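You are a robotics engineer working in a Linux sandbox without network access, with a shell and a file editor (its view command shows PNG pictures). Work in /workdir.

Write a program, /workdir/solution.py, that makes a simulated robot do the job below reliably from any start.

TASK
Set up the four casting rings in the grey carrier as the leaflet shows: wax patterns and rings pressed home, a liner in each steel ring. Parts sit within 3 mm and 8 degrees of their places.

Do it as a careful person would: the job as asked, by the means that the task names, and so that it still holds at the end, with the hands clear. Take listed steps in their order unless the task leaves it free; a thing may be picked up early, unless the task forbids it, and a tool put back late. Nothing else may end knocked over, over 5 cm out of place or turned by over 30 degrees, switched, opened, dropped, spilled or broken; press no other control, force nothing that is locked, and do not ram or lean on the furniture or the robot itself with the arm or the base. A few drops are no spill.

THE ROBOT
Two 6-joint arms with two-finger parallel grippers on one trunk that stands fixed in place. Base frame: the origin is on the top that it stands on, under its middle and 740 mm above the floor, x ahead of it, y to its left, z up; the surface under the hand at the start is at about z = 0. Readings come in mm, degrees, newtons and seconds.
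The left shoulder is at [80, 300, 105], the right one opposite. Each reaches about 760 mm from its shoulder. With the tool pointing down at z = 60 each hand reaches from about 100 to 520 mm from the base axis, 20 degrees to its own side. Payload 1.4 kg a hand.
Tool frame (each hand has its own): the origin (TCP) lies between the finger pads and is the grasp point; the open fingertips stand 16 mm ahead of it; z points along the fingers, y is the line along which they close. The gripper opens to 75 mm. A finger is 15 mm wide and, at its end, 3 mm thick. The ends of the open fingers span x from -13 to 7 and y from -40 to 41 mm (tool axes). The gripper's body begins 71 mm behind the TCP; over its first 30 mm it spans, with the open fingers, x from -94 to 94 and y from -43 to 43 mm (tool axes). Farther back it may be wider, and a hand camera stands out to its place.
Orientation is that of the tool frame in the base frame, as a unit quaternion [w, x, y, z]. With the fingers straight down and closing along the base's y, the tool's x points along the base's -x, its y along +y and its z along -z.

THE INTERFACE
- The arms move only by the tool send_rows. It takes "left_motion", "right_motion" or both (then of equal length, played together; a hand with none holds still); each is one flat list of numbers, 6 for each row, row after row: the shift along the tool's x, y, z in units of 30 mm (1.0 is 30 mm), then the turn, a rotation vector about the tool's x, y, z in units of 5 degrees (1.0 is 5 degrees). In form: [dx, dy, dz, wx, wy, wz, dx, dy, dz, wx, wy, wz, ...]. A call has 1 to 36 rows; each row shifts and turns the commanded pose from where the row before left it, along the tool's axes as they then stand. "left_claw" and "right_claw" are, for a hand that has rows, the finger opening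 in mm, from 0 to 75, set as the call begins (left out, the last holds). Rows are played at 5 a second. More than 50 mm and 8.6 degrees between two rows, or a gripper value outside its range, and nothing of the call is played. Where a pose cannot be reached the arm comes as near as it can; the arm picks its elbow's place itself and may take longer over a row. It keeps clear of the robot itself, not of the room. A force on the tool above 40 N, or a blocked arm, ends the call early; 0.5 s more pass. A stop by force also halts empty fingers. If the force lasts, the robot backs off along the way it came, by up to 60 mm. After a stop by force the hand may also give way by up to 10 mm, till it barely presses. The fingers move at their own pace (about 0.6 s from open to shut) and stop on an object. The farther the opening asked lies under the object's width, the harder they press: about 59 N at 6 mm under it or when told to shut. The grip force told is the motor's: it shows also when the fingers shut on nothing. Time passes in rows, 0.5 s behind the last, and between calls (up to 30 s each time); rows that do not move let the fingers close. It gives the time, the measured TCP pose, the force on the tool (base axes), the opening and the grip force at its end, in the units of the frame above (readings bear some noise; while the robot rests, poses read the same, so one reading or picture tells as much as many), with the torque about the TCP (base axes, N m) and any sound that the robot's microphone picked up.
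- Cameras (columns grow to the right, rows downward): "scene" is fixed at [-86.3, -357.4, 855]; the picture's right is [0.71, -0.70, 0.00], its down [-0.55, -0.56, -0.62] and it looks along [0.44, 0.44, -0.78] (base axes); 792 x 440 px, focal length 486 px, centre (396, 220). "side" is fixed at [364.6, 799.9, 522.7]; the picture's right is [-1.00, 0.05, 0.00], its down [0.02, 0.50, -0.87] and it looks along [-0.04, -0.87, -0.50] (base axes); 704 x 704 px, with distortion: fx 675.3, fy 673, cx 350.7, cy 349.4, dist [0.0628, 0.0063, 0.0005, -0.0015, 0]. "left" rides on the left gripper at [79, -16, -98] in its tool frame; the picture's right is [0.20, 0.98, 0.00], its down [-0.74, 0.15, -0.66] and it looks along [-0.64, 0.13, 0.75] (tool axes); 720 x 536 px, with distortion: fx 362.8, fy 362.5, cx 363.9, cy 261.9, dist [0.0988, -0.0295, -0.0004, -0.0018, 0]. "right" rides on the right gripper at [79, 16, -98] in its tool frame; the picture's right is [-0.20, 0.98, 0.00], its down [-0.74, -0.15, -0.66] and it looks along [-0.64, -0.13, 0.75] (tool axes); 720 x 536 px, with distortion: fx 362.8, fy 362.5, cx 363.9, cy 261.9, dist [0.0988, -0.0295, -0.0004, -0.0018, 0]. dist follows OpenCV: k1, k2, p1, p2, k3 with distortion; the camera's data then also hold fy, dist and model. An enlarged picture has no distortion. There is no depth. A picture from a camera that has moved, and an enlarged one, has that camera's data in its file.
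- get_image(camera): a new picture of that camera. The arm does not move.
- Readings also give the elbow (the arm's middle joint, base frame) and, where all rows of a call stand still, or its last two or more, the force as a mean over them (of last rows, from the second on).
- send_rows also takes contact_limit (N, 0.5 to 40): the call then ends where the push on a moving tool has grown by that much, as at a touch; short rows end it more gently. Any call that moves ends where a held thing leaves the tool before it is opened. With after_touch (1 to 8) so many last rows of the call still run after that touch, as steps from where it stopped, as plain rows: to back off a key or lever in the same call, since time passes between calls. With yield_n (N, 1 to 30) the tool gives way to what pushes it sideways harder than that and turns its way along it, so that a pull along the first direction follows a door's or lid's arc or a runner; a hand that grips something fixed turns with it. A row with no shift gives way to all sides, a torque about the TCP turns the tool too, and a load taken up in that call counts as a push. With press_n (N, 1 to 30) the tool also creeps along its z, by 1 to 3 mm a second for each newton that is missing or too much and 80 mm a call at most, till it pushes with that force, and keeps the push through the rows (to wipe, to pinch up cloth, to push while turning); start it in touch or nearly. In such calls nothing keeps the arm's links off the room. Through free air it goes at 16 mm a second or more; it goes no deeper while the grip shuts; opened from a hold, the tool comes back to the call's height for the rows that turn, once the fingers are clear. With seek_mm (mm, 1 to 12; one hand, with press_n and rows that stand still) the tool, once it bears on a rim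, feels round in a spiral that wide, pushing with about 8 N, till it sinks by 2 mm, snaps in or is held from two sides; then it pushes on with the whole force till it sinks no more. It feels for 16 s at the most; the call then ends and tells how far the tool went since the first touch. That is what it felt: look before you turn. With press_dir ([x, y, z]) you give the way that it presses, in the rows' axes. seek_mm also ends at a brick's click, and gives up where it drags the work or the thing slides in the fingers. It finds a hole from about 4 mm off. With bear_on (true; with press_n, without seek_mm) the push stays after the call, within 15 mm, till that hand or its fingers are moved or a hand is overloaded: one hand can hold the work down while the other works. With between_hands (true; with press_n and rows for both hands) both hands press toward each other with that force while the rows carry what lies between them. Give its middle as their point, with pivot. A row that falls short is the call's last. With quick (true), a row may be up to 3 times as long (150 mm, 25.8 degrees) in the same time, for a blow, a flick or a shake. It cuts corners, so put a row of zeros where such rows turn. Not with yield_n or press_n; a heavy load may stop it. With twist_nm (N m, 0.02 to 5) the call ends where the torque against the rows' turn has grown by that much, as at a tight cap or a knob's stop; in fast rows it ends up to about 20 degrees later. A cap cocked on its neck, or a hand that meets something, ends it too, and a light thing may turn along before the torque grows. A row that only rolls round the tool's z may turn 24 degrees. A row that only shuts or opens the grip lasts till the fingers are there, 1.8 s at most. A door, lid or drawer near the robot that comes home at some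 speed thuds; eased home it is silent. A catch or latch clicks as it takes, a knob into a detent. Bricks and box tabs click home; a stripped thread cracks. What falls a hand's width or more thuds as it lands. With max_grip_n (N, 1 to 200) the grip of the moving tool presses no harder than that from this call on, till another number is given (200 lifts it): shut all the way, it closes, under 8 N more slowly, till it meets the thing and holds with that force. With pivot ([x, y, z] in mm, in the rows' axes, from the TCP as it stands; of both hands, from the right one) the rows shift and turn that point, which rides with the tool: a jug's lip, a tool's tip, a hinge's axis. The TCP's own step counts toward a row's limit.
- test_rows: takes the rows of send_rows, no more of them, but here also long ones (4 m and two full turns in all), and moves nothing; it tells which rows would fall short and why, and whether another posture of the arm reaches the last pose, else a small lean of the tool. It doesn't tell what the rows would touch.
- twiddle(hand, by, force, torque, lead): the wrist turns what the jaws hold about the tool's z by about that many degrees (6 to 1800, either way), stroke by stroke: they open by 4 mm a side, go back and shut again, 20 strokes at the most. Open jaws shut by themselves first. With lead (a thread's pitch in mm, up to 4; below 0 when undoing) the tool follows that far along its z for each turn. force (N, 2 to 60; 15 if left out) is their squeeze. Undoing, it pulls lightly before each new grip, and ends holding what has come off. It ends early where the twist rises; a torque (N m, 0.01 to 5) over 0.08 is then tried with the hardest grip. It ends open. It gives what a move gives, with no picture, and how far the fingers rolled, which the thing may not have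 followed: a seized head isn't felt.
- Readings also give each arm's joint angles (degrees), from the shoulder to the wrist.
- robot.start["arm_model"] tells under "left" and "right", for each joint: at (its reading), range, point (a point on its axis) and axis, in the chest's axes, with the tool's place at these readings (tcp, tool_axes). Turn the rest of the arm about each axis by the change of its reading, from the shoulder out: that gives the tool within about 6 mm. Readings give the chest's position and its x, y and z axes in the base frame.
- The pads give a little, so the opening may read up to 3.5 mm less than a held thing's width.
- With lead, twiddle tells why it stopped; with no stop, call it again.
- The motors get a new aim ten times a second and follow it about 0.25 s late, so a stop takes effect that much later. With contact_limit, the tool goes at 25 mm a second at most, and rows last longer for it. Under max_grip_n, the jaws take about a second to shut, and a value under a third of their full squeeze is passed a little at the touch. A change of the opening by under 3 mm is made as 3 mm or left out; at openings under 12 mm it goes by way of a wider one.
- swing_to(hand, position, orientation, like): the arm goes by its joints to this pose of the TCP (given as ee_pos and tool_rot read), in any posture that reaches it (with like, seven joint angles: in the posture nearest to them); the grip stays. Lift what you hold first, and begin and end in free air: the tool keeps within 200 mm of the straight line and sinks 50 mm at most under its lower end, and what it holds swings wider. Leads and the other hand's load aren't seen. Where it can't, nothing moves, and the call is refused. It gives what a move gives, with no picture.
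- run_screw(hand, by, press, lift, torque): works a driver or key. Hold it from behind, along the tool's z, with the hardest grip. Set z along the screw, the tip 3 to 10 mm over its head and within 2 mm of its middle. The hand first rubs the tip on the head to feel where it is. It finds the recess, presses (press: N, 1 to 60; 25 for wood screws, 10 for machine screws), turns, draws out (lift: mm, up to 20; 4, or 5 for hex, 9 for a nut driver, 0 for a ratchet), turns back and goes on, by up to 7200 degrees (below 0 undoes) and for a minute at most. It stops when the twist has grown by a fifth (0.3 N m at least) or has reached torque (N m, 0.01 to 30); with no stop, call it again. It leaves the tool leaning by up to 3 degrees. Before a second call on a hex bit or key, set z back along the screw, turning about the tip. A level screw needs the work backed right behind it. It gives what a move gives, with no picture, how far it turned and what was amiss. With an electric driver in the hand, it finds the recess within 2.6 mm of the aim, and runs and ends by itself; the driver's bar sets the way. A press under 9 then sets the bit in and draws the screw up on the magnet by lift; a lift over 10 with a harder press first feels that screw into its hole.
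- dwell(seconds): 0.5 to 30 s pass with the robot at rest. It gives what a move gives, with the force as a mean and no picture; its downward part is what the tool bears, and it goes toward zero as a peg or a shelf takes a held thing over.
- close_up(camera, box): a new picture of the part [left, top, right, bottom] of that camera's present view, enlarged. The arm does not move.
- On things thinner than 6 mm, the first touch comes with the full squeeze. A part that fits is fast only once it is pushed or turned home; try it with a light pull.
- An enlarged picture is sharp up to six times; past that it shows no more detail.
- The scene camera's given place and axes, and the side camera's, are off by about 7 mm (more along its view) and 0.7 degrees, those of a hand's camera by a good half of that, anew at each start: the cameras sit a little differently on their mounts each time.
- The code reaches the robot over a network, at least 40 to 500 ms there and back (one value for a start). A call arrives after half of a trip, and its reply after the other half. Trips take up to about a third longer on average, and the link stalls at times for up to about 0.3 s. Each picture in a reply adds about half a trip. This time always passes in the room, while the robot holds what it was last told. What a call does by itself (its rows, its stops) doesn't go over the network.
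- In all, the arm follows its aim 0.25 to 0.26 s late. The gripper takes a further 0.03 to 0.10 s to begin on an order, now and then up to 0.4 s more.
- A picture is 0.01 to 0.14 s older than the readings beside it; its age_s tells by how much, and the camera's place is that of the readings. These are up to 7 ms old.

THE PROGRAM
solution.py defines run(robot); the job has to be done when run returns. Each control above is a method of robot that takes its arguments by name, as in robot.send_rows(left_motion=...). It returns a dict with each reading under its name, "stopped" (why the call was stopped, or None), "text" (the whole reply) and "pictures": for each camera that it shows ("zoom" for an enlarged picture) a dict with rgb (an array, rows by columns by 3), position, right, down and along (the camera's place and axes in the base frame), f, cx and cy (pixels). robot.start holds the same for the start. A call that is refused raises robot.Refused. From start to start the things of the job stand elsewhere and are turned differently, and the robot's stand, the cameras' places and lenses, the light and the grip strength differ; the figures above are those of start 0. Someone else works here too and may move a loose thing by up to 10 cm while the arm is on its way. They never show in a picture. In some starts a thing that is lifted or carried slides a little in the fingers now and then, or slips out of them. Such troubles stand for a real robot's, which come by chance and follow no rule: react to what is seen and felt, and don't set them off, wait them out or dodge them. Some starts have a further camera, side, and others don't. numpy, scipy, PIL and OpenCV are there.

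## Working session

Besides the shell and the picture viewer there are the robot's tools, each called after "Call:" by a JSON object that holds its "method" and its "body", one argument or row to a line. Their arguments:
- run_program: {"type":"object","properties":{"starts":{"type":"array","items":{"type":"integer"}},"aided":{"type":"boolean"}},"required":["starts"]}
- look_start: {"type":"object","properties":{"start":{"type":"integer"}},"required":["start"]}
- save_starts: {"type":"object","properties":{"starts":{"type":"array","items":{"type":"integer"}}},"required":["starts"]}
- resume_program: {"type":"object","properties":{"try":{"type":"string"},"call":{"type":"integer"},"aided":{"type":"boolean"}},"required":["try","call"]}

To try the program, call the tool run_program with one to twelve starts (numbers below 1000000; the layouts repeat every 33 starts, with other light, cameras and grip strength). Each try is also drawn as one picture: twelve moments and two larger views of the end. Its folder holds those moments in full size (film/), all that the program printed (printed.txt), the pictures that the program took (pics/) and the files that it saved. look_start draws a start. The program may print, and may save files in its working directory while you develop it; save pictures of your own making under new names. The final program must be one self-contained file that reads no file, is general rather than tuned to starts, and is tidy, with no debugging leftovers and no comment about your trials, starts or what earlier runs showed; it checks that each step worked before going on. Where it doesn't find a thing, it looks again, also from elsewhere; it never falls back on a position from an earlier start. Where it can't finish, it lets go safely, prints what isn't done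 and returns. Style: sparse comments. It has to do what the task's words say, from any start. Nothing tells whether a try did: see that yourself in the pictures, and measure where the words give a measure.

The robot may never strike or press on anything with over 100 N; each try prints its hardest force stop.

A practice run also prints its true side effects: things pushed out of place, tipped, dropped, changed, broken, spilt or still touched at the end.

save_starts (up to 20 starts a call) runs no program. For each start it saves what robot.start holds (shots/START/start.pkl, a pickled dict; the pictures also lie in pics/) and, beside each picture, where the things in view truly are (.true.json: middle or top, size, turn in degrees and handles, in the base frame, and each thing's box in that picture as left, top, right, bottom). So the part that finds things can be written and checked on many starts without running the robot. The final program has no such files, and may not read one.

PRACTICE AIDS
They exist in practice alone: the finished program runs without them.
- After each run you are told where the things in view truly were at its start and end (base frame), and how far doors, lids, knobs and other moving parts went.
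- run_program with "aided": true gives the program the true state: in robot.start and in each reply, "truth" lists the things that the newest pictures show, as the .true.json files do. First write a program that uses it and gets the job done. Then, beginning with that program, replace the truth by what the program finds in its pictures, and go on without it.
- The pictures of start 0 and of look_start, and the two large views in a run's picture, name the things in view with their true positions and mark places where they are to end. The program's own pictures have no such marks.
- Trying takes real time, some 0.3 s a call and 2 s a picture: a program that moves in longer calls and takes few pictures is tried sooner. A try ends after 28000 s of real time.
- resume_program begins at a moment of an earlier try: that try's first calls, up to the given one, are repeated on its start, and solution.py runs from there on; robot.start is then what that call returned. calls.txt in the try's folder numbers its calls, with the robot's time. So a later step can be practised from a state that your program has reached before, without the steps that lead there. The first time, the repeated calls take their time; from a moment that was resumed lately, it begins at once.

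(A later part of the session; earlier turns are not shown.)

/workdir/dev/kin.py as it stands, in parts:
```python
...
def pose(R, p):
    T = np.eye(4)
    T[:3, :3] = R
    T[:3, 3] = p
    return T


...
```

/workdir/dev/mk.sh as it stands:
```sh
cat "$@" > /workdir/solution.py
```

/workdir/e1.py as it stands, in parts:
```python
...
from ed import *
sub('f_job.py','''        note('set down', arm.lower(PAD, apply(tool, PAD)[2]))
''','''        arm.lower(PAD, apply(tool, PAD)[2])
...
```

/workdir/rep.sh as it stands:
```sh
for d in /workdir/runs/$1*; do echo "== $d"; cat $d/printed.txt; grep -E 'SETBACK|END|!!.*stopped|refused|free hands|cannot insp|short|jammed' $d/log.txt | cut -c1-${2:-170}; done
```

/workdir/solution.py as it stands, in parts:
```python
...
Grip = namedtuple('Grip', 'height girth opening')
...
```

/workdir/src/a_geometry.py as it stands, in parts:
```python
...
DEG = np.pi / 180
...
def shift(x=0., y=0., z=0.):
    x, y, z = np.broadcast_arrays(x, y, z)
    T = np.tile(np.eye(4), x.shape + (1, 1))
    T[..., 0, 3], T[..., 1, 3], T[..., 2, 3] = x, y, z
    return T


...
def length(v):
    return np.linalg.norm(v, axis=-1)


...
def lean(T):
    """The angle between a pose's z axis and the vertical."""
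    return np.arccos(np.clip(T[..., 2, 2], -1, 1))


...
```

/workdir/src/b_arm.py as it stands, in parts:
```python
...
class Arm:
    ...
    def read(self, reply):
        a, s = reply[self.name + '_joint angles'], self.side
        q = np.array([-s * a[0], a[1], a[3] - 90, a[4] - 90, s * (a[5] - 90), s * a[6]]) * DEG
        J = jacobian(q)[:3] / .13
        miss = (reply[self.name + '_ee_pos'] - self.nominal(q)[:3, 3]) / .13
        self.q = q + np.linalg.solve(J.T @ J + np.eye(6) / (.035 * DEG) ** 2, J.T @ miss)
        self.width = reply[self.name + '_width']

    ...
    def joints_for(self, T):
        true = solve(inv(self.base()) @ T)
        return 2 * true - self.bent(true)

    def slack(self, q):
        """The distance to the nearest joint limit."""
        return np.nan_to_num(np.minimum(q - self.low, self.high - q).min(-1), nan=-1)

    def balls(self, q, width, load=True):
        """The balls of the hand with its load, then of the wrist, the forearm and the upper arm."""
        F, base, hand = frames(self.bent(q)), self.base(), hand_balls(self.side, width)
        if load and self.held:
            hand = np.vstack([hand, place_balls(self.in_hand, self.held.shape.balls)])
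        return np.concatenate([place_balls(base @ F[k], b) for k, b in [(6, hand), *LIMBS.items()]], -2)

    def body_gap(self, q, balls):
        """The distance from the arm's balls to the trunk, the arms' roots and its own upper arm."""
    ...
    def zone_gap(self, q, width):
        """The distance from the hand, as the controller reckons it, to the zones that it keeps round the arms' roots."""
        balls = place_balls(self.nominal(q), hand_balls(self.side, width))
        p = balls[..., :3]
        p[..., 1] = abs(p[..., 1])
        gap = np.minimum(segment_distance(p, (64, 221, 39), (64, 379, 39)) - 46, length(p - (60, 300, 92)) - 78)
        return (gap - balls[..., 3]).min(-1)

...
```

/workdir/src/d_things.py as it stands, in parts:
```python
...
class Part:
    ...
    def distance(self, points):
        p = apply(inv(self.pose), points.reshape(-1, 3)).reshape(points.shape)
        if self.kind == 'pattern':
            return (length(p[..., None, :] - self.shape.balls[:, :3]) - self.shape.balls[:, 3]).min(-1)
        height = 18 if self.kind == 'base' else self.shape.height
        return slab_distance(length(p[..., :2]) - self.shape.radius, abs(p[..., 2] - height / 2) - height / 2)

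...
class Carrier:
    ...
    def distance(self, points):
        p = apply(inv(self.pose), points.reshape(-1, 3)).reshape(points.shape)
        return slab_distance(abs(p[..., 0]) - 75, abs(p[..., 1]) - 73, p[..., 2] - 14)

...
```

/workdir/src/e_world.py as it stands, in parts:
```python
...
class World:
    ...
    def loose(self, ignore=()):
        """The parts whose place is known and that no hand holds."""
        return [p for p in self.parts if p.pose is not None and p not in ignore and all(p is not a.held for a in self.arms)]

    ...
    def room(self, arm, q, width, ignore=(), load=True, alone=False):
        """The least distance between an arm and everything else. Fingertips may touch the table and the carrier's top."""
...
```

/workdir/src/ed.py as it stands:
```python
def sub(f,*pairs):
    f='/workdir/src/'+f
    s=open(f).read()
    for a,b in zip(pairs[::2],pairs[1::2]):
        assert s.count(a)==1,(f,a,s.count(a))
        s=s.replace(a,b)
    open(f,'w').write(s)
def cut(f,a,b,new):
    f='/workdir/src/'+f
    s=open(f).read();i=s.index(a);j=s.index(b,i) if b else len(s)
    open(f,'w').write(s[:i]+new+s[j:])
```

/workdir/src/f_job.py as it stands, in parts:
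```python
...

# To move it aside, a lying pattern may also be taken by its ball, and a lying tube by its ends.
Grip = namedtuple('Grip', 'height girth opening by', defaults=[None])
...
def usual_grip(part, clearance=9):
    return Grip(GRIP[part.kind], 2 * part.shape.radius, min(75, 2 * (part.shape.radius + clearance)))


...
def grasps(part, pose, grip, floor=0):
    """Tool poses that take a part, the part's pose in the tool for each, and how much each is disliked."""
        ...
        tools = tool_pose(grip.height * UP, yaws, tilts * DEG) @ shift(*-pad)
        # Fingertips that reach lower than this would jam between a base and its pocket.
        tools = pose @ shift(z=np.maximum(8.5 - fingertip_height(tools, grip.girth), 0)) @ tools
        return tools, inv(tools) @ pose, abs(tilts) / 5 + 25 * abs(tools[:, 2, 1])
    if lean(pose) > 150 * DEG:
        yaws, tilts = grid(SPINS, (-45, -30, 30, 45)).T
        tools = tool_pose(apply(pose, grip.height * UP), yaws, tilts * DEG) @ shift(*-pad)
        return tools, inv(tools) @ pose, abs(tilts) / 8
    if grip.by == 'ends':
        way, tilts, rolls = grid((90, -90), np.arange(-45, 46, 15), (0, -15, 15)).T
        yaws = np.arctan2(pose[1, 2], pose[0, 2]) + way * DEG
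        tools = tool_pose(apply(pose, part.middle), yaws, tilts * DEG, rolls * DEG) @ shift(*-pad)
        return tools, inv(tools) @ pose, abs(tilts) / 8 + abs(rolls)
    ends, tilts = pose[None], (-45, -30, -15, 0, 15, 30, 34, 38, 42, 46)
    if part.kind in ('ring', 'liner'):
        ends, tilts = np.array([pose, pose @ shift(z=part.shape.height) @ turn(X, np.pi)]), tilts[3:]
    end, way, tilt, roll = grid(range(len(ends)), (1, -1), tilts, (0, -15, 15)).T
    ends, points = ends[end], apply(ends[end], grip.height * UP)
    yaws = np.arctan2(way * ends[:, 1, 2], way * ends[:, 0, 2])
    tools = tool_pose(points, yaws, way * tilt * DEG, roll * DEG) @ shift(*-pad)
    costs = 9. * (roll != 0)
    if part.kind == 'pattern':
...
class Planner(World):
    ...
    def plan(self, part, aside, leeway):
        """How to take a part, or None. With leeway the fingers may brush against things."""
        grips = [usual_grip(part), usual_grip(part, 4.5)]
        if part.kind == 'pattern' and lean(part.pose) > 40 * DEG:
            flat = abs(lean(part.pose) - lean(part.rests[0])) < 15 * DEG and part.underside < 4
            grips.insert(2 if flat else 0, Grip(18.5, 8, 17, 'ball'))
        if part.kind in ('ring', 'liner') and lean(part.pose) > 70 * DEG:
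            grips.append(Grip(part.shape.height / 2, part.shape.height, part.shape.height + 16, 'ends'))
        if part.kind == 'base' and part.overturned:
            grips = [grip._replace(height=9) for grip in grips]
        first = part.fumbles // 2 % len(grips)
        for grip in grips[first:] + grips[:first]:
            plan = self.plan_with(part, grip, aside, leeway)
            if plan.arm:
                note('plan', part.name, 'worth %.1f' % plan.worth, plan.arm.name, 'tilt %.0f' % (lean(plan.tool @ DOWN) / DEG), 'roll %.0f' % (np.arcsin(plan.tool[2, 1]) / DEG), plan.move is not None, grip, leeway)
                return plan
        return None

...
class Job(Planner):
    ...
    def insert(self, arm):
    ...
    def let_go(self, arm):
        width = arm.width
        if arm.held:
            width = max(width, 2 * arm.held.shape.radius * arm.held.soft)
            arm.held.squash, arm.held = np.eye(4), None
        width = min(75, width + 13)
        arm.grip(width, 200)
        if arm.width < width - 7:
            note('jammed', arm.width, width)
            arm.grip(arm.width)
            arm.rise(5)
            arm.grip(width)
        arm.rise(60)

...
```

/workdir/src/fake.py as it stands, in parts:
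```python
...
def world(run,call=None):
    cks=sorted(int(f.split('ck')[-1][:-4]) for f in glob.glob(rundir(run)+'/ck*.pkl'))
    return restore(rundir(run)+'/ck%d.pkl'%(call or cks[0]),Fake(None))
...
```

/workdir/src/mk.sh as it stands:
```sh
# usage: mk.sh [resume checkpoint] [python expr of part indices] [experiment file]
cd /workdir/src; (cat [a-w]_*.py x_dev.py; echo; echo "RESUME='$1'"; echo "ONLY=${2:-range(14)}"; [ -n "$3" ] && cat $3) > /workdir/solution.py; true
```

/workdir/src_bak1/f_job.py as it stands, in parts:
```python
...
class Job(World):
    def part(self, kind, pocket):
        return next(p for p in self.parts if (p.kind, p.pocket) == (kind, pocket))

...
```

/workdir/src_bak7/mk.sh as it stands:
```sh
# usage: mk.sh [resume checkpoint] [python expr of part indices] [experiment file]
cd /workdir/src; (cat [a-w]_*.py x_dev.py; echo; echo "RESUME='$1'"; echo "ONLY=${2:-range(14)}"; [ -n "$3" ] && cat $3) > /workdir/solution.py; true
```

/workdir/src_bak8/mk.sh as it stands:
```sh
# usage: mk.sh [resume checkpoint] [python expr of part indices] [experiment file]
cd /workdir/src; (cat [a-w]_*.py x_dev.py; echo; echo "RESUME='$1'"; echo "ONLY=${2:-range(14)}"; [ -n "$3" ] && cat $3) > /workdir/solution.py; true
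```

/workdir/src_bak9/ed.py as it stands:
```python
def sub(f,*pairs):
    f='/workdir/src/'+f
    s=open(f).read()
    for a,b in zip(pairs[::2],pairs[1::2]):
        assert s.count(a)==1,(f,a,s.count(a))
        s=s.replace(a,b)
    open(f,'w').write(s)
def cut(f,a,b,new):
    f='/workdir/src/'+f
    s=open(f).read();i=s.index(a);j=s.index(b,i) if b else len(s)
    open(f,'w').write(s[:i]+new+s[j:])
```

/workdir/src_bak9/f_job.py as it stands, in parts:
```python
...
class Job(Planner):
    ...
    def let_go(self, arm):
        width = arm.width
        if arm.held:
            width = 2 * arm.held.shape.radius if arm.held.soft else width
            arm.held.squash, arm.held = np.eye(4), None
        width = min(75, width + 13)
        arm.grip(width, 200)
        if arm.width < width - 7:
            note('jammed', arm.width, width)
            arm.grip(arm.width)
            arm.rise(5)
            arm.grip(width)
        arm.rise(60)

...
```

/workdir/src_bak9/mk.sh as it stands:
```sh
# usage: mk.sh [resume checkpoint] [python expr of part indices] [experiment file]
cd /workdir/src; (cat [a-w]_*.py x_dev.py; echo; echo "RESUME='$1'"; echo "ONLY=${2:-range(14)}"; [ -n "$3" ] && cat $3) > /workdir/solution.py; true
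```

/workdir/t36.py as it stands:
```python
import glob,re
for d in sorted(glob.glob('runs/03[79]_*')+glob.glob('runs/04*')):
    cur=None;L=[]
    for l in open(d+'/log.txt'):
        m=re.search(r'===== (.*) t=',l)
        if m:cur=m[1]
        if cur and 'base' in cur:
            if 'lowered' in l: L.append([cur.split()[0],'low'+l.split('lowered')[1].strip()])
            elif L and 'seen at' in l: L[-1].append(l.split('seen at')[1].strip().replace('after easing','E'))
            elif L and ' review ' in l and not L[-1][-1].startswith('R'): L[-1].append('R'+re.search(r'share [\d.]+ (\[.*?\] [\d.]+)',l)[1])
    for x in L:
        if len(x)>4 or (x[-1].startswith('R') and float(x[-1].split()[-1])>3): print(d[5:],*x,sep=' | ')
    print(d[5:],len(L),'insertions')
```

```bash
cd /workdir; cat > t35.py <<'E'
exec(open('/workdir/src/fake.py').read())
w=world('041_start62',872);p=w.parts[8]
for a in w.arms:a.subject=p
print(p.pose, p.centre)
for x in w.loose([p]):
    if length(x.centre-p.centre)<200: print(x.name,x.centre,lean(x.pose)/DEG)
for grip in (usual_grip(p,4.5),Grip(27,54,66,'ends')):
  tools,holds,costs=grasps(p,p.pose,grip)
  for arm in w.arms:
    q=np.array([arm.joints_for(shift(z=r)@tools) for r in (0,25,55)]);sl=arm.slack(q).min(0)/DEG
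    for k in np.flatnonzero(sl>-.5):
        b=arm.balls(q[0,k],grip.opening,False)
        things={n:min((t.distance(bb[:,:3])-bb[:,3])[:-3].min() for bb in arm.balls(q[:,k],grip.opening,False)) for n,t in [('clutter',w.clutter)]+[(x.name,x) for x in w.loose([p])]}
        n=min(things,key=things.get)
        print(grip.by,arm.name,'dir',tools[k][:3,2],'slack %.0f'%sl[k],'room',w.room(arm,q[:,k],grip.opening,[p],False,True).min().round(),'body',arm.body_gap(q[:,k],arm.balls(q[:,k],grip.opening,False)).min().round(),'zone',arm.zone_gap(q[:,k],grip.opening).min().round(),n,'%.0f'%things[n])
E
python3 t35.py; grep -n "small steel" runs/041_start62/log.txt | head; grep -n -A6 "===== small steel" runs/041_start62/log.txt | cut -c1-170| head -20
```

```text
[[  -0.      0.12   -0.99  179.97]
 [   0.     -0.99   -0.12 -272.34]
 [  -1.     -0.      0.     17.  ]
 [   0.      0.      0.      1.  ]] [ 153.16 -275.53   17.12]
green silicone ring [ 157.67 -135.4    20.56] 90.32046808523158
yellow silicone ring [ 260.55 -232.41   27.51] 0.16622794835717225
None right dir [ 0.72 -0.17 -0.67] slack 1 room -39.0 body -73.0 zone -78.0 clutter -14
None right dir [ 0.  0. -1.] slack 13 room -20.0 body -41.0 zone -41.0 yellow silicone ring 25
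None right dir [-0.03  0.26 -0.97] slack 12 room -34.0 body -68.0 zone -52.0 clutter 21
None right dir [ 0.03 -0.26 -0.97] slack 11 room -12.0 body -16.0 zone -23.0 yellow silicone ring 18
None right dir [ 0.26  0.03 -0.97] slack 15 room -25.0 body -40.0 zone -50.0 clutter 39
None right dir [ 0.22  0.29 -0.93] slack 13 room -33.0 body -63.0 zone -65.0 clutter 30
None right dir [ 0.28 -0.23 -0.93] slack 12 room -14.0 body -18.0 zone -27.0 clutter 43
None right dir [ 0.5   0.06 -0.87] slack 14 room -26.0 body -43.0 zone -53.0 clutter 40
None right dir [ 0.45  0.31 -0.84] slack 10 room -34.0 body -59.0 zone -68.0 clutter 36
None right dir [ 0.51 -0.2  -0.84] slack 7 room -21.0 body -34.0 zone -43.0 clutter 42
None right dir [ 0.56  0.07 -0.83] slack 9 room -27.0 body -44.0 zone -54.0 clutter 41
None right dir [ 0.51  0.32 -0.8 ] slack 7 room -34.0 body -57.0 zone -68.0 clutter 37
None right dir [ 0.57 -0.19 -0.8 ] slack 4 room -24.0 body -38.0 zone -49.0 clutter 38
None right dir [ 0.61  0.07 -0.79] slack 5 room -28.0 body -47.0 zone -56.0 clutter 39
None right dir [ 0.56  0.33 -0.76] slack 1 room -35.0 body -59.0 zone -69.0 clutter 37
None right dir [ 0.62 -0.19 -0.76] slack -0 room -27.0 body -44.0 zone -54.0 clutter 30
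None right dir [ 0.66  0.08 -0.74] slack 0 room -29.0 body -52.0 zone -57.0 clutter 32
None right dir [ 0.  0. -1.] slack 16 room -20.0 body -40.0 zone -37.0 yellow silicone ring 20
None right dir [-0.03  0.26 -0.97] slack 15 room -32.0 body -63.0 zone -47.0 clutter 16
None right dir [ 0.03 -0.26 -0.97] slack 13 room -10.0 body -17.0 zone -20.0 yellow silicone ring 12
None right dir [-0.26 -0.03 -0.97] slack 11 room -13.0 body -26.0 zone -8.0 yellow silicone ring -2
None right dir [-0.28  0.23 -0.93] slack 10 room -19.0 body -38.0 zone -14.0 yellow silicone ring 3
None right dir [-0.22 -0.29 -0.93] slack 9 room -12.0 body -9.0 zone 2.0 yellow silicone ring -12
None right dir [-0.5  -0.06 -0.87] slack 5 room -27.0 body -9.0 zone 22.0 yellow silicone ring -27
None right dir [-0.51  0.2  -0.84] slack 5 room -14.0 body -17.0 zone 20.0 yellow silicone ring -14
None right dir [-0.45 -0.31 -0.84] slack 4 room -23.0 body 1.0 zone 24.0 yellow silicone ring -23
None right dir [-0.56 -0.07 -0.83] slack 4 room -26.0 body -6.0 zone 21.0 yellow silicone ring -26
None right dir [-0.57  0.19 -0.8 ] slack 4 room -14.0 body -13.0 zone 19.0 yellow silicone ring -14
None right dir [-0.51 -0.32 -0.8 ] slack 3 room -25.0 body 2.0 zone 24.0 yellow silicone ring -25
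None right dir [-0.61 -0.07 -0.79] slack 2 room -26.0 body -3.0 zone 21.0 yellow silicone ring -26
None right dir [-0.62  0.19 -0.76] slack 2 room -15.0 body -10.0 zone 19.0 yellow silicone ring -15
None right dir [-0.56 -0.33 -0.76] slack 1 room -24.0 body 3.0 zone 24.0 yellow silicone ring -24
None right dir [-0.66 -0.08 -0.74] slack 1 room -28.0 body -2.0 zone 21.0 yellow silicone ring -28
None right dir [-0.67  0.18 -0.72] slack 1 room -15.0 body -8.0 zone 18.0 yellow silicone ring -15
None right dir [-0.61 -0.33 -0.72] slack -0 room -29.0 body 3.0 zone 25.0 yellow silicone ring -29
ends left dir [ 0.08 -0.7  -0.71] slack 63 room -16.0 body -20.0 zone -32.0 green silicone ring -7
ends left dir [ 0.34 -0.65 -0.68] slack 59 room -24.0 body -37.0 zone -49.0 green silicone ring 18
ends left dir [-0.18 -0.71 -0.68] slack 60 room -18.0 body -6.0 zone -14.0 green silicone ring -18
ends right dir [ 0.03 -0.26 -0.97] slack 4 room -16.0 body -33.0 zone -33.0 clutter 37
ends right dir [ 0.29 -0.22 -0.93] slack 6 room -26.0 body -50.0 zone -52.0 clutter 37
ends right dir [-0.23 -0.28 -0.93] slack 1 room -8.0 body -16.0 zone -17.0 yellow silicone ring 27
ends right dir [ 0.  0. -1.] slack 8 room -16.0 body -32.0 zone -32.0 clutter 24
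ends right dir [ 0.26  0.03 -0.97] slack 10 room -25.0 body -49.0 zone -50.0 clutter 34
ends right dir [-0.26 -0.03 -0.97] slack 4 room -9.0 body -15.0 zone -17.0 clutter 14
ends right dir [-0.03  0.26 -0.97] slack 8 room -16.0 body -28.0 zone -33.0 clutter 6
ends right dir [ 0.23  0.28 -0.93] slack 8 room -25.0 body -41.0 zone -50.0 clutter 19
ends right dir [-0.29  0.22 -0.93] slack 6 room -8.0 body -14.0 zone -17.0 clutter -2
ends right dir [-0.06  0.5  -0.87] slack 8 room -27.0 body -25.0 zone -30.0 clutter -27
ends right dir [ 0.2   0.51 -0.84] slack 8 room -23.0 body -38.0 zone -47.0 clutter 1
ends right dir [-0.31  0.45 -0.84] slack 6 room -28.0 body -12.0 zone -17.0 clutter -28
ends right dir [-0.08  0.7  -0.71] slack 8 room -37.0 body -22.0 zone -26.0 clutter -37
ends right dir [ 0.18  0.71 -0.68] slack 9 room -20.0 body -35.0 zone -40.0 clutter -11
ends right dir [-0.34  0.65 -0.68] slack 5 room -38.0 body -11.0 zone -17.0 clutter -38
ends right dir [-0.06  0.5  -0.87] slack 0 room -16.0 body -30.0 zone -33.0 clutter 34
ends right dir [ 0.2   0.51 -0.84] slack -0 room -26.0 body -47.0 zone -52.0 clutter 33
ends right dir [-0.03  0.26 -0.97] slack 8 room -17.0 body -33.0 zone -33.0 clutter 38
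ends right dir [-0.29  0.22 -0.93] slack 3 room -8.0 body -16.0 zone -17.0 yellow silicone ring 28
ends right dir [ 0.23  0.28 -0.93] slack 11 room -26.0 body -51.0 zone -51.0 clutter 31
ends right dir [ 0.  0. -1.] slack 10 room -15.0 body -29.0 zone -30.0 clutter 35
ends right dir [-0.26 -0.03 -0.97] slack 6 room -8.0 body -14.0 zone -16.0 yellow silicone ring 24
ends right dir [ 0.26  0.03 -0.97] slack 12 room -23.0 body -45.0 zone -47.0 clutter 28
ends right dir [ 0.03 -0.26 -0.97] slack 10 room -11.0 body -22.0 zone -22.0 green silicone ring 26
ends right dir [-0.23 -0.28 -0.93] slack 6 room -8.0 body -11.0 zone -16.0 yellow silicone ring 23
ends right dir [ 0.29 -0.22 -0.93] slack 11 room -19.0 body -36.0 zone -37.0 clutter 22
ends right dir [ 0.06 -0.5  -0.87] slack 8 room -9.0 body -15.0 zone -18.0 green silicone ring -4
ends right dir [-0.2  -0.51 -0.84] slack 5 room -8.0 body -8.0 zone -15.0 green silicone ring -1
ends right dir [ 0.31 -0.45 -0.84] slack 10 room -14.0 body -26.0 zone -29.0 green silicone ring -2
ends right dir [ 0.08 -0.7  -0.71] slack 6 room -21.0 body -12.0 zone -17.0 green silicone ring -21
ends right dir [-0.18 -0.71 -0.68] slack 3 room -21.0 body -6.0 zone -15.0 green silicone ring -21
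ends right dir [ 0.34 -0.65 -0.68] slack 8 room -19.0 body -33.0 zone -34.0 green silicone ring -19
1:[135] found [('red sprue base', array([270.1, 193.7,  11. ]), 0), ('green sprue base', array([421.7, 308.6,  11.9]), 0), ('yellow sprue base', array([260.1, 283.2,  11.1]), 0), ('blue sprue base', array([109.1, 160.9,  11. ]), 0), ('red wax pattern', array([423. , -52. ,   2.6]), 3), ('green wax pattern', array([411. ,  35. ,   2.6]), 3), ('yellow wax pattern', array([342. ,  26. ,   5.7]), 3), ('blue wax pattern', array([ 267. , -148. ,    7.3]), 3), ('small steel ring', array([ 152.6, -275.1,   17.8]), 1), ('green silicone ring', array([ 157.7, -135.4,   20.6]), 0), ('yellow silicone ring', array([ 260.6, -232.4,   27.5]), 0), ('large steel ring', array([ 387.1, -120.3,   27.3]), 1), ('small ring liner', array([98.6, 58.8, 25.5]), 2), ('large ring liner', array([ 468.2, -291.2,   25. ]), 3)]
303:[862] ===== small steel ring t=1594 cpu=205 rss=497
305:[870] SETBACK small steel ring no way to take it
306:[872] ===== small steel ring t=1621 cpu=212 rss=497
308:[878] SETBACK small steel ring no way to take it
384:[1059] ===== small steel ring t=1952 cpu=251 rss=497
386:[1065] SETBACK small steel ring no way to take it
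387:[1070] ===== small steel ring t=1973 cpu=258 rss=497
389:[1076] SETBACK small steel ring no way to take it
390:[1081] ===== small steel ring t=1993 cpu=264 rss=497
303:[862] ===== small steel ring t=1594 cpu=205 rss=497
304-[870] #160 inspect share 0.75 [ 153.2 -275.5   17.5] 89.75 0.37
305-[870] SETBACK small steel ring no way to take it
306:[872] ===== small steel ring t=1621 cpu=212 rss=497
307-[878] #161 inspect share 0.76 [ 152.6 -275.2   17.9] 89.95 0.83
308-[878] SETBACK small steel ring no way to take it
309-[883] ===== green silicone ring t=1643 cpu=218 rss=497
310-[889] #162 inspect share 0.83 [ 157.7 -135.7   21.3] 89.63 1.15
311-[889] plan green silicone ring worth 14.8 left tilt 15 roll 0 True Grip(height=36, girth=np.float64(40.0), opening=np.float64(58.0)) 0
312-[896] #163 pregrasp share 0.74
--
384:[1059] ===== small steel ring t=1952 cpu=251 rss=497
385-[1065] #201 inspect share 0.72 [ 153.  -275.3   18.6] 89.85 1.49
386-[1065] SETBACK small steel ring no way to take it
387:[1070] ===== small steel ring t=1973 cpu=258 rss=497
388-[1076] #202 inspect share 0.79 [ 152.9 -275.2   17.4] 89.87 0.37
389-[1076] SETBACK small steel ring no way to take it
390:[1081] ===== small steel ring t=1993 cpu=264 rss=497
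391-[1087] #203 inspect share 0.76 [ 153.5 -275.5   16.8] 89.61 -0.33
392-[1087] SETBACK small steel ring no way to take it
```

```bash
cd /workdir; cat > /tmp/e.py <<'E'
import sys; sys.path.insert(0,'/workdir/src')
from ed import *
cut('f_job.py',"    if grip.by == 'ends':","    ends, tilts = pose[None], (-45","")
sub('f_job.py',
"a lying tube by its ends.","a lying tube by its rim.",
"grips.append(Grip(part.shape.height / 2, part.shape.height, part.shape.height + 16, 'ends'))","grips.append(grips[-1]._replace(height=part.shape.height - 4, by='rim'))",
"width = max(width, 2 * arm.held.shape.radius * arm.held.soft)","width = 2 * arm.held.shape.radius if arm.held.soft else width")
E
python3 /tmp/e.py; grep -E "=====" runs/041_start62/log.txt | sed -n 12,40p;  cat > t38.py <<'E'
exec(open('/workdir/src/fake.py').read())
import time
for ck,k in ((872,8),(1059,8),(1081,8)):
    w=world('041_start62',ck);p=w.parts[k]
    for a in w.arms:a.subject=p
    p.tried=[]
    print(ck,p.name,p.centre,lean(p.pose)/DEG,p.underside,[(x.name,x.centre) for x in w.loose([p]) if length(x.centre-p.centre)<200])
    for f in (0,):
      p.fumbles=f
      for lee in (0,4,9):
        t=time.time();pl=w.plan(p,False,lee)
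        if pl: print('   fumbles',f,'t %.1f'%(time.time()-t));break
      else: print('none')
E
python3 t38.py
```

```text
[698] ===== yellow wax pattern t=1279 cpu=182 rss=497
[723] ===== yellow wax pattern t=1328 cpu=186 rss=497
[752] ===== yellow wax pattern t=1381 cpu=190 rss=497
[777] ===== yellow wax pattern t=1429 cpu=194 rss=497
[810] ===== yellow wax pattern t=1491 cpu=198 rss=497
[837] ===== yellow wax pattern t=1546 cpu=201 rss=497
[862] ===== small steel ring t=1594 cpu=205 rss=497
[872] ===== small steel ring t=1621 cpu=212 rss=497
[883] ===== green silicone ring t=1643 cpu=218 rss=497
[992] ===== large steel ring t=1836 cpu=233 rss=497
[1059] ===== small steel ring t=1952 cpu=251 rss=497
[1070] ===== small steel ring t=1973 cpu=258 rss=497
[1081] ===== small steel ring t=1993 cpu=264 rss=497
[1092] ===== small steel ring t=2016 cpu=271 rss=497
[1103] ===== small steel ring t=2040 cpu=279 rss=497
[1116] ===== small steel ring t=2065 cpu=286 rss=497
[1129] ===== small steel ring t=2090 cpu=293 rss=497
[1140] ===== large ring liner t=2110 cpu=299 rss=497
872 small steel ring [ 153.16 -275.53   17.12] 89.75154461783765 0.0 [('green silicone ring', array([ 157.67, -135.4 ,   20.56])), ('yellow silicone ring', array([ 260.55, -232.41,   27.51]))]
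plan small steel ring worth -16.7 right tilt 15 roll -15 True Grip(height=np.float64(50.0), girth=np.float64(34.0), opening=np.float64(43.0), by='rim') 9
   fumbles 0 t 3.2
1059 small steel ring [ 152.63 -275.19   17.03] 89.94601617371029 0.0 [('yellow silicone ring', array([ 260.55, -232.41,   27.51]))]
plan small steel ring worth -16.9 right tilt 15 roll -15 True Grip(height=np.float64(50.0), girth=np.float64(34.0), opening=np.float64(43.0), by='rim') 9
   fumbles 0 t 3.1
1081 small steel ring [ 152.89 -275.17   17.06] 89.87466859555283 0.0 [('yellow silicone ring', array([ 260.55, -232.41,   27.51]))]
plan small steel ring worth -16.5 right tilt 15 roll -15 True Grip(height=np.float64(50.0), girth=np.float64(34.0), opening=np.float64(43.0), by='rim') 9
   fumbles 0 t 2.8
```

```bash
cd /workdir; sed -i 's/    p.tried=\[\]/    p.tried=[];w.parts[10].pose=None/; s/((872,8),(1059,8),(1081,8))/((872,8),(1081,8))/' t38.py; python3 t38.py
```

```text
872 small steel ring [ 153.16 -275.53   17.12] 89.75154461783765 0.0 [('green silicone ring', array([ 157.67, -135.4 ,   20.56]))]
plan small steel ring worth -7.2 right tilt 33 roll -13 True Grip(height=np.float64(50.0), girth=np.float64(34.0), opening=np.float64(43.0), by='rim') 0
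   fumbles 0 t 2.6
1081 small steel ring [ 152.89 -275.17   17.06] 89.87466859555283 0.0 []
plan small steel ring worth -7.3 right tilt 33 roll -13 True Grip(height=np.float64(50.0), girth=np.float64(34.0), opening=np.float64(43.0), by='rim') 0
   fumbles 0 t 2.8
```

```bash
cd /workdir; sh src/mk.sh "" ""; python3 -c "import ast;ast.parse(open('solution.py').read())"
```

```text
(no output)
```

Call:
{"method": "run_program", "body": {
  "starts": [95,96,36,38,39,46]
}}

```text
start 95: the program ran to its end; ended at 2272 s after 1349 calls; force stops 0; side effects: none; picture: runs/042_start95/film.png
truly, at the start (base frame, mm): ring carrier middle [249.0, 10.0, 7.0], turned -90.0 degrees; small ring liner middle [100.0, 61.0, 25.0], turned -46.0 degrees; green sprue base middle [423.0, 312.0, 11.0], turned -175.0 degrees; yellow sprue base middle [261.0, 286.0, 11.0], turned -135.0 degrees; blue sprue base middle [111.0, 163.0, 11.0], turned -135.0 degrees; large ring liner middle [470.0, -288.0, 25.0], turned -142.0 degrees; red wax pattern middle [420.0, -47.0, 4.0], turned 109.0 degrees; small steel ring middle [155.0, -273.0, 17.0], turned -84.0 degrees; green wax pattern middle [411.0, 40.0, 4.0], turned 129.0 degrees; green silicone ring middle [160.0, -133.0, 20.0], turned -53.0 degrees; yellow wax pattern middle [343.0, 30.0, 6.0], turned 164.0 degrees; yellow silicone ring middle [263.0, -230.0, 27.0], turned -159.0 degrees; blue wax pattern middle [269.0, -145.0, 7.0], turned 154.0 degrees; large steel ring middle [389.0, -117.0, 27.0], turned 17.0 degrees; green post middle [392.0, -338.0, 53.0], turned -90.0 degrees; red post middle [392.0, -390.0, 53.0], turned -90.0 degrees
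truly, at the end (base frame, mm): ring carrier middle [249.0, 10.0, 7.0], turned -90.0 degrees; red sprue base middle [213.0, 46.0, 19.0], turned 166.0 degrees; small ring liner middle [213.0, 47.0, 39.0], turned -21.0 degrees; green sprue base middle [212.0, -27.0, 19.0], turned 41.0 degrees; yellow sprue base middle [282.0, 47.0, 19.0], turned -166.0 degrees; blue sprue base middle [284.0, -27.0, 19.0], turned -58.0 degrees; large ring liner middle [284.0, -27.0, 39.0], turned -176.0 degrees; red wax pattern middle [213.0, 46.0, 38.0], turned 55.0 degrees; small steel ring middle [213.0, 46.0, 41.0], turned -159.0 degrees; green wax pattern middle [213.0, -27.0, 38.0], turned 20.0 degrees; green silicone ring middle [212.0, -27.0, 41.0], turned -95.0 degrees; yellow wax pattern middle [284.0, 47.0, 38.0], turned 13.0 degrees; yellow silicone ring middle [282.0, 47.0, 41.0], turned 132.0 degrees; blue wax pattern middle [284.0, -27.0, 38.0], turned 99.0 degrees; large steel ring middle [284.0, -27.0, 41.0], turned -33.0 degrees; black mounting plate middle [199.0, -450.0, 6.0], turned -90.0 degrees

start 96: the program ran to its end; ended at 2648 s after 1626 calls; force stops 0; side effects: none; picture: runs/042_start96/film.png
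truly, at the start (base frame, mm): ring carrier middle [249.0, 260.0, 7.0], turned -90.0 degrees; red sprue base middle [274.0, 478.0, 11.0], turned 179.0 degrees; small ring liner middle [297.0, 122.0, 25.0], turned -114.0 degrees; green sprue base middle [301.0, 387.0, 11.0], turned 139.0 degrees; yellow sprue base middle [-1.0, 484.0, 11.0], turned -2.0 degrees; blue sprue base middle [193.0, 424.0, 11.0], turned -134.0 degrees; large ring liner middle [383.0, -2.0, 25.0], turned 19.0 degrees; red wax pattern middle [378.0, 314.0, 4.0], turned 68.0 degrees; small steel ring middle [379.0, 216.0, 17.0], turned 43.0 degrees; green wax pattern middle [512.0, 463.0, 4.0], turned 179.0 degrees; green silicone ring middle [302.0, 34.0, 20.0], turned 20.0 degrees; yellow wax pattern middle [412.0, 450.0, 6.0], turned -44.0 degrees; yellow silicone ring middle [228.0, 108.0, 27.0], turned -78.0 degrees; blue wax pattern middle [260.0, 580.0, 7.0], turned 79.0 degrees; large steel ring middle [161.0, -12.0, 27.0], turned 140.0 degrees; incisal pin middle [389.0, -187.0, 49.0], turned -90.0 degrees
truly, at the end (base frame, mm): ring carrier middle [249.0, 260.0, 7.0], turned -90.0 degrees; red sprue base middle [213.0, 297.0, 19.0], turned 74.0 degrees; small ring liner middle [212.0, 297.0, 39.0], turned -150.0 degrees; green sprue base middle [212.0, 223.0, 19.0], turned 66.0 degrees; yellow sprue base middle [282.0, 297.0, 19.0], turned -3.0 degrees; blue sprue base middle [282.0, 223.0, 19.0], turned 47.0 degrees; large ring liner middle [282.0, 224.0, 39.0], turned 102.0 degrees; red wax pattern middle [213.0, 297.0, 38.0], turned -95.0 degrees; small steel ring middle [213.0, 297.0, 41.0], turned -115.0 degrees; green wax pattern middle [212.0, 223.0, 38.0], turned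 69.0 degrees; green silicone ring middle [212.0, 223.0, 41.0], turned 71.0 degrees; yellow wax pattern middle [283.0, 295.0, 38.0], turned -43.0 degrees; yellow silicone ring middle [282.0, 297.0, 41.0], turned -107.0 degrees; blue wax pattern middle [282.0, 223.0, 38.0], turned 55.0 degrees; large steel ring middle [282.0, 223.0, 41.0], turned -130.0 degrees; purple bite record middle [200.0, -560.0, 4.0], turned -90.0 degrees

start 36: the program ran to its end; ended at 2076 s after 1296 calls; force stops 0; side effects: none; picture: runs/042_start36/film.png
truly, at the start (base frame, mm): ring carrier middle [299.0, 110.0, 7.0], turned -90.0 degrees; red sprue base middle [342.0, 422.0, 11.0], turned -75.0 degrees; small ring liner middle [193.0, -115.0, 25.0], turned -145.0 degrees; green sprue base middle [359.0, 228.0, 11.0], turned 0.0 degrees; yellow sprue base middle [178.0, 274.0, 11.0], turned -32.0 degrees; blue sprue base middle [434.0, 128.0, 11.0], turned 58.0 degrees; large ring liner middle [205.0, -51.0, 25.0], turned -101.0 degrees; red wax pattern middle [168.0, 131.0, 4.0], turned 168.0 degrees; small steel ring middle [428.0, 32.0, 17.0], turned 100.0 degrees; green wax pattern middle [301.0, 262.0, 4.0], turned -135.0 degrees; green silicone ring middle [125.0, -99.0, 20.0], turned 111.0 degrees; yellow wax pattern middle [260.0, -78.0, 6.0], turned -130.0 degrees; yellow silicone ring middle [409.0, -151.0, 27.0], turned 60.0 degrees; blue wax pattern middle [230.0, 366.0, 7.0], turned 73.0 degrees; large steel ring middle [104.0, 74.0, 27.0], turned 12.0 degrees; red post middle [442.0, -290.0, 53.0], turned -90.0 degrees
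truly, at the end (base frame, mm): ring carrier middle [299.0, 110.0, 7.0], turned -90.0 degrees; red sprue base middle [263.0, 148.0, 19.0], turned -65.0 degrees; small ring liner middle [263.0, 148.0, 39.0], turned -46.0 degrees; green sprue base middle [262.0, 73.0, 19.0], turned -35.0 degrees; yellow sprue base middle [333.0, 147.0, 19.0], turned -27.0 degrees; blue sprue base middle [332.0, 73.0, 19.0], turned -9.0 degrees; large ring liner middle [332.0, 74.0, 39.0], turned -94.0 degrees; small steel ring middle [263.0, 148.0, 41.0], turned 56.0 degrees; green wax pattern middle [263.0, 73.0, 38.0], turned -38.0 degrees; green silicone ring middle [262.0, 73.0, 41.0], turned -66.0 degrees; yellow wax pattern middle [334.0, 146.0, 38.0], turned -34.0 degrees; yellow silicone ring middle [333.0, 147.0, 41.0], turned 58.0 degrees; blue wax pattern middle [332.0, 73.0, 38.0], turned -1.0 degrees; large steel ring middle [332.0, 73.0, 41.0], turned -76.0 degrees; black mounting plate middle [249.0, -350.0, 6.0], turned -90.0 degrees; articulator frame middle [307.0, -475.0, 11.0], turned -90.0 degrees

start 38: the program ran to its end; ended at 2303 s after 1263 calls; force stops 0; side effects: none; picture: runs/042_start38/film.png
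truly, at the start (base frame, mm): ring carrier middle [276.0, 19.0, 7.0], turned -89.0 degrees; red sprue base middle [379.0, 331.0, 11.0], turned -153.0 degrees; small ring liner middle [422.0, -3.0, 25.0], turned -76.0 degrees; green sprue base middle [146.0, 233.0, 11.0], turned 78.0 degrees; yellow sprue base middle [273.0, 158.0, 11.0], turned 23.0 degrees; blue sprue base middle [138.0, 28.0, 11.0], turned -112.0 degrees; large ring liner middle [432.0, -139.0, 25.0], turned -165.0 degrees; red wax pattern middle [540.0, 325.0, 4.0], turned 41.0 degrees; small steel ring middle [310.0, -115.0, 17.0], turned 146.0 degrees; green wax pattern middle [353.0, 163.0, 4.0], turned -157.0 degrees; green silicone ring middle [142.0, -216.0, 20.0], turned 16.0 degrees; yellow wax pattern middle [343.0, 226.0, 6.0], turned -120.0 degrees; yellow silicone ring middle [349.0, -225.0, 27.0], turned -26.0 degrees; blue wax pattern middle [485.0, 54.0, 7.0], turned -103.0 degrees; large steel ring middle [199.0, -130.0, 27.0], turned -51.0 degrees; green post middle [442.0, -338.0, 53.0], turned -90.0 degrees
truly, at the end (base frame, mm): ring carrier middle [276.0, 19.0, 7.0], turned -89.0 degrees; red sprue base middle [239.0, 56.0, 19.0], turned 150.0 degrees; small ring liner middle [239.0, 56.0, 39.0], turned -101.0 degrees; green sprue base middle [240.0, -19.0, 19.0], turned -87.0 degrees; yellow sprue base middle [309.0, 58.0, 19.0], turned 56.0 degrees; blue sprue base middle [312.0, -16.0, 19.0], turned 143.0 degrees; large ring liner middle [311.0, -17.0, 39.0], turned -139.0 degrees; red wax pattern middle [239.0, 56.0, 38.0], turned 76.0 degrees; small steel ring middle [239.0, 56.0, 41.0], turned 169.0 degrees; green wax pattern middle [240.0, -18.0, 38.0],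 turned 107.0 degrees; green silicone ring middle [240.0, -19.0, 41.0], turned -124.0 degrees; yellow wax pattern middle [307.0, 56.0, 38.0], turned -113.0 degrees; yellow silicone ring middle [309.0, 58.0, 41.0], turned -79.0 degrees; blue wax pattern middle [312.0, -16.0, 38.0], turned -7.0 degrees; large steel ring middle [312.0, -16.0, 41.0], turned -11.0 degrees; black mounting plate middle [249.0, -450.0, 6.0], turned -90.0 degrees

start 39: the program ran to its end; ended at 1698 s after 1088 calls; force stops 0; side effects: none; picture: runs/042_start39/film.png
truly, at the start (base frame, mm): ring carrier middle [295.0, 39.0, 7.0], turned -95.0 degrees; red sprue base middle [367.0, 306.0, 11.0], turned -7.0 degrees; small ring liner middle [171.0, -82.0, 25.0], turned 147.0 degrees; green sprue base middle [508.0, 306.0, 11.0], turned -168.0 degrees; yellow sprue base middle [76.0, 151.0, 11.0], turned 8.0 degrees; blue sprue base middle [317.0, 206.0, 11.0], turned 60.0 degrees; large ring liner middle [457.0, -256.0, 25.0], turned -103.0 degrees; red wax pattern middle [491.0, 160.0, 4.0], turned 1.0 degrees; small steel ring middle [324.0, -159.0, 17.0], turned 74.0 degrees; green wax pattern middle [171.0, 260.0, 4.0], turned 34.0 degrees; green silicone ring middle [432.0, 38.0, 20.0], turned -102.0 degrees; yellow wax pattern middle [426.0, -122.0, 6.0], turned -49.0 degrees; yellow silicone ring middle [328.0, -274.0, 27.0], turned 85.0 degrees; blue wax pattern middle [171.0, 74.0, 7.0], turned 172.0 degrees; large steel ring middle [183.0, -234.0, 27.0], turned -7.0 degrees; green post middle [442.0, -338.0, 53.0], turned -90.0 degrees
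truly, at the end (base frame, mm): ring carrier middle [295.0, 39.0, 7.0], turned -95.0 degrees; red sprue base middle [263.0, 79.0, 19.0], turned 30.0 degrees; small ring liner middle [263.0, 79.0, 39.0], turned -124.0 degrees; green sprue base middle [257.0, 5.0, 19.0], turned 86.0 degrees; yellow sprue base middle [332.0, 73.0, 19.0], turned 102.0 degrees; blue sprue base middle [326.0, -1.0, 19.0], turned 46.0 degrees; large ring liner middle [326.0, -2.0, 39.0], turned -114.0 degrees; red wax pattern middle [263.0, 79.0, 38.0], turned 78.0 degrees; small steel ring middle [263.0, 79.0, 41.0], turned 86.0 degrees; green wax pattern middle [257.0, 6.0, 38.0], turned 78.0 degrees; green silicone ring middle [257.0, 5.0, 41.0], turned -60.0 degrees; yellow wax pattern middle [334.0, 73.0, 38.0], turned 16.0 degrees; yellow silicone ring middle [332.0, 73.0, 41.0], turned 96.0 degrees; blue wax pattern middle [326.0, -1.0, 38.0], turned -6.0 degrees; large steel ring middle [326.0, -1.0, 41.0], turned -72.0 degrees; black mounting plate middle [249.0, -450.0, 6.0], turned -90.0 degrees

start 46: the program ran to its end; ended at 1756 s after 1102 calls; force stops 0; side effects: none; picture: runs/042_start46/film.png
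truly, at the start (base frame, mm): ring carrier middle [299.0, 10.0, 7.0], turned -90.0 degrees; red sprue base middle [279.0, 143.0, 11.0], turned 5.0 degrees; small ring liner middle [367.0, -158.0, 25.0], turned -159.0 degrees; green sprue base middle [281.0, 207.0, 11.0], turned 95.0 degrees; yellow sprue base middle [520.0, 262.0, 11.0], turned -177.0 degrees; blue sprue base middle [172.0, 133.0, 11.0], turned -87.0 degrees; large ring liner middle [352.0, -251.0, 25.0], turned -112.0 degrees; red wax pattern middle [438.0, -46.0, 4.0], turned -93.0 degrees; small steel ring middle [239.0, -260.0, 17.0], turned -7.0 degrees; green wax pattern middle [152.0, -13.0, 4.0], turned 45.0 degrees; green silicone ring middle [199.0, -129.0, 20.0], turned 163.0 degrees; yellow wax pattern middle [346.0, 324.0, 6.0], turned 151.0 degrees; yellow silicone ring middle [434.0, 23.0, 27.0], turned 87.0 degrees; blue wax pattern middle [284.0, 290.0, 7.0], turned 146.0 degrees; large steel ring middle [118.0, -150.0, 27.0], turned 37.0 degrees; green post middle [442.0, -338.0, 53.0], turned -90.0 degrees
truly, at the end (base frame, mm): ring carrier middle [299.0, 10.0, 7.0], turned -90.0 degrees; red sprue base middle [262.0, 47.0, 19.0], turned -34.0 degrees; small ring liner middle [263.0, 47.0, 39.0], turned -97.0 degrees; green sprue base middle [262.0, -27.0, 19.0], turned -131.0 degrees; yellow sprue base middle [333.0, 47.0, 19.0], turned 128.0 degrees; blue sprue base middle [332.0, -27.0, 19.0], turned 8.0 degrees; large ring liner middle [332.0, -27.0, 39.0], turned -45.0 degrees; red wax pattern middle [262.0, 47.0, 38.0], turned 165.0 degrees; small steel ring middle [262.0, 47.0, 41.0], turned 150.0 degrees; green wax pattern middle [262.0, -27.0, 38.0], turned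 -154.0 degrees; green silicone ring middle [262.0, -27.0, 41.0], turned -162.0 degrees; yellow wax pattern middle [331.0, 47.0, 38.0], turned -171.0 degrees; yellow silicone ring middle [333.0, 47.0, 41.0], turned 61.0 degrees; blue wax pattern middle [332.0, -27.0, 38.0], turned -14.0 degrees; large steel ring middle [332.0, -27.0, 41.0], turned -46.0 degrees; black mounting plate middle [249.0, -450.0, 6.0], turned -90.0 degrees
```

```bash
cd /workdir; cp -r src src_bak10; sh rep.sh 042 220; python3 t36.py | grep "^042"
```

```text
== /workdir/runs/042_start36
[537] SETBACK yellow wax pattern it did not go home
[1030] SETBACK large steel ring it does not stand in its place
[1296] END t=2384
== /workdir/runs/042_start38
[512] SETBACK green wax pattern no free way
[1263] END t=2460
== /workdir/runs/042_start39
[990] SETBACK small ring liner it does not stand in its place
[1088] END t=2006
== /workdir/runs/042_start46
[216] !! send_rows stopped in row 1 (left hand): the held thing left the tool; the commanded pose is now the measured one []
[216] short ["left joints allow a turn about the tool's z of: [20.0, -210.0]", 'stopped in row 1 (left hand): the held thing left the tool; the commanded pose is now the measured one'] [-64.1  24.    4.1 -29.7  -2.  -88.
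[219] SETBACK green sprue base stopped in row 1 (left hand): the held thing left the tool; the commanded pose is now the measured one
[305] !! send_rows stopped in row 6 (right hand): the held thing left the tool; the commanded pose is now the measured one []
[305] short ["right joints allow a turn about the tool's z of: [20.0, -70.0]", 'stopped in row 6 (right hand): the held thing left the tool; the commanded pose is now the measured one'] [ 70.9  39.3 -28.5 -14.8   2.2 -88
[308] SETBACK blue sprue base stopped in row 6 (right hand): the held thing left the tool; the commanded pose is now the measured one
[1102] END t=1949
== /workdir/runs/042_start95
[543] !! send_rows stopped in row 4 (left hand): the held thing left the tool; the commanded pose is now the measured one []
[543] short ["left joints allow a turn about the tool's z of: [20.0, -220.0]", 'stopped in row 4 (left hand): the held thing left the tool; the commanded pose is now the measured one'] [-31.8  39.4 -16.  -11.4 -45.4 -97.
[546] SETBACK yellow wax pattern stopped in row 4 (left hand): the held thing left the tool; the commanded pose is now the measured one
[766] !! send_rows stopped in row 6 (right hand): the held thing left the tool; the commanded pose is now the measured one []
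[766] short ["right joints allow a turn about the tool's z of: [120.0, -130.0]", 'stopped in row 6 (right hand): the held thing left the tool; the commanded pose is now the measured one'] [  8.1   1.7  27.4 -14.3   1.   
[769] SETBACK small steel ring stopped in row 6 (right hand): the held thing left the tool; the commanded pose is now the measured one
[1050] SETBACK large steel ring it cannot be made out in the fingers
[1349] END t=2552
== /workdir/runs/042_start96
[396] SETBACK red wax pattern the fingers met something
[502] SETBACK red wax pattern it did not go home
[607] SETBACK green wax pattern it has moved
[640] !! send_rows stopped in row 5 (left hand): the held thing left the tool; the commanded pose is now the measured one ['heard: thud']
[640] short ["left joints allow a turn about the tool's z of: [20.0, -210.0]", 'heard: thud', 'stopped in row 5 (left hand): the held thing left the tool; the commanded pose is now the measured one'] [-41.5  37.2  -7.4 -
[643] SETBACK green wax pattern stopped in row 5 (left hand): the held thing left the tool; the commanded pose is now the measured one
[1436] SETBACK small ring liner its place is not where it was
[1626] END t=2943
042_start36 | red | low[ 0.4 -0.8 -5. ] | [-0.4  0.3 -4.5] 6.64 | [ 0.2  0.3 -3.9] E 6.58 | R[ 0.6  0.6 -0.2] 0.21
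042_start36 | yellow | low[-0.5  0.1 -5.4] | [-0.6  0.8 -5.2] 4.5 | [ 1.3  0.4 -5.4] E 3.79 | R[ 0.7 -0.1 -0. ] 0.26
042_start36 | blue | low[-2.1 -0.6 -5.3] | [-1.2  0.6 -4.6] 5.16 | [-2.1 -0.  -5.2] E 3.75 | R[-0.9  0.2 -0.5] 0.14
042_start36 4 insertions
042_start38 4 insertions
042_start39 | red | low[ 1.4  1.2 -5.2] | [ 0.2  0.2 -5. ] 6.17 | [ 1.7  1.1 -5.5] E 5.59 | R[ 0.9 -0.  -0.3] 0.2
042_start39 | green | low[ 1.2 -0.1 -4.3] | [ 0.3 -0.2 -3.6] 5.71 | [ 0.6 -0.5 -4.4] E 6.47 | R[-0.3 -0.6 -0.4] 0.19
042_start39 | blue | low[ 1.1 -0.7 -4.6] | [ 0.2 -0.3 -4.7] 4.71 | [ 1.9 -1.7 -4.9] E 3.74 | R[ 1.  -0.5 -1.7] 0.08
042_start39 4 insertions
042_start46 | yellow | low[ 0.8 -0.8 -4.3] | [ 1.7 -1.4 -3.9] 5.81 | [ 0.8 -1.  -4.2] E 4.41 | R[ 0.6 -0.8 -1.5] 0.25
042_start46 3 insertions
042_start95 | red | low[-0.3 -0.3 -5.7] | [-0.4  0.6 -4.6] 4.79 | [ 0.2 -1.4 -5.2] E 4.09 | R[ 0.4 -0.7 -0.6] 0.24
042_start95 4 insertions
042_start96 | green | low[ 1.3 -0.3 -5.2] | [-0.  -0.3 -4.6] 4.49 | [ 2.   0.5 -6.2] E 0.21 | R[ 1.2  0.3 -0.7] 0.04
042_start96 | blue | low[-0.8 -0.3 -4.5] | [-1.  -0.3 -4.2] 4.12 | [ 0.1 -1.1 -4.9] E 4.83 | R[-0.5 -0.3 -1.2] 0.16
042_start96 4 insertions
```

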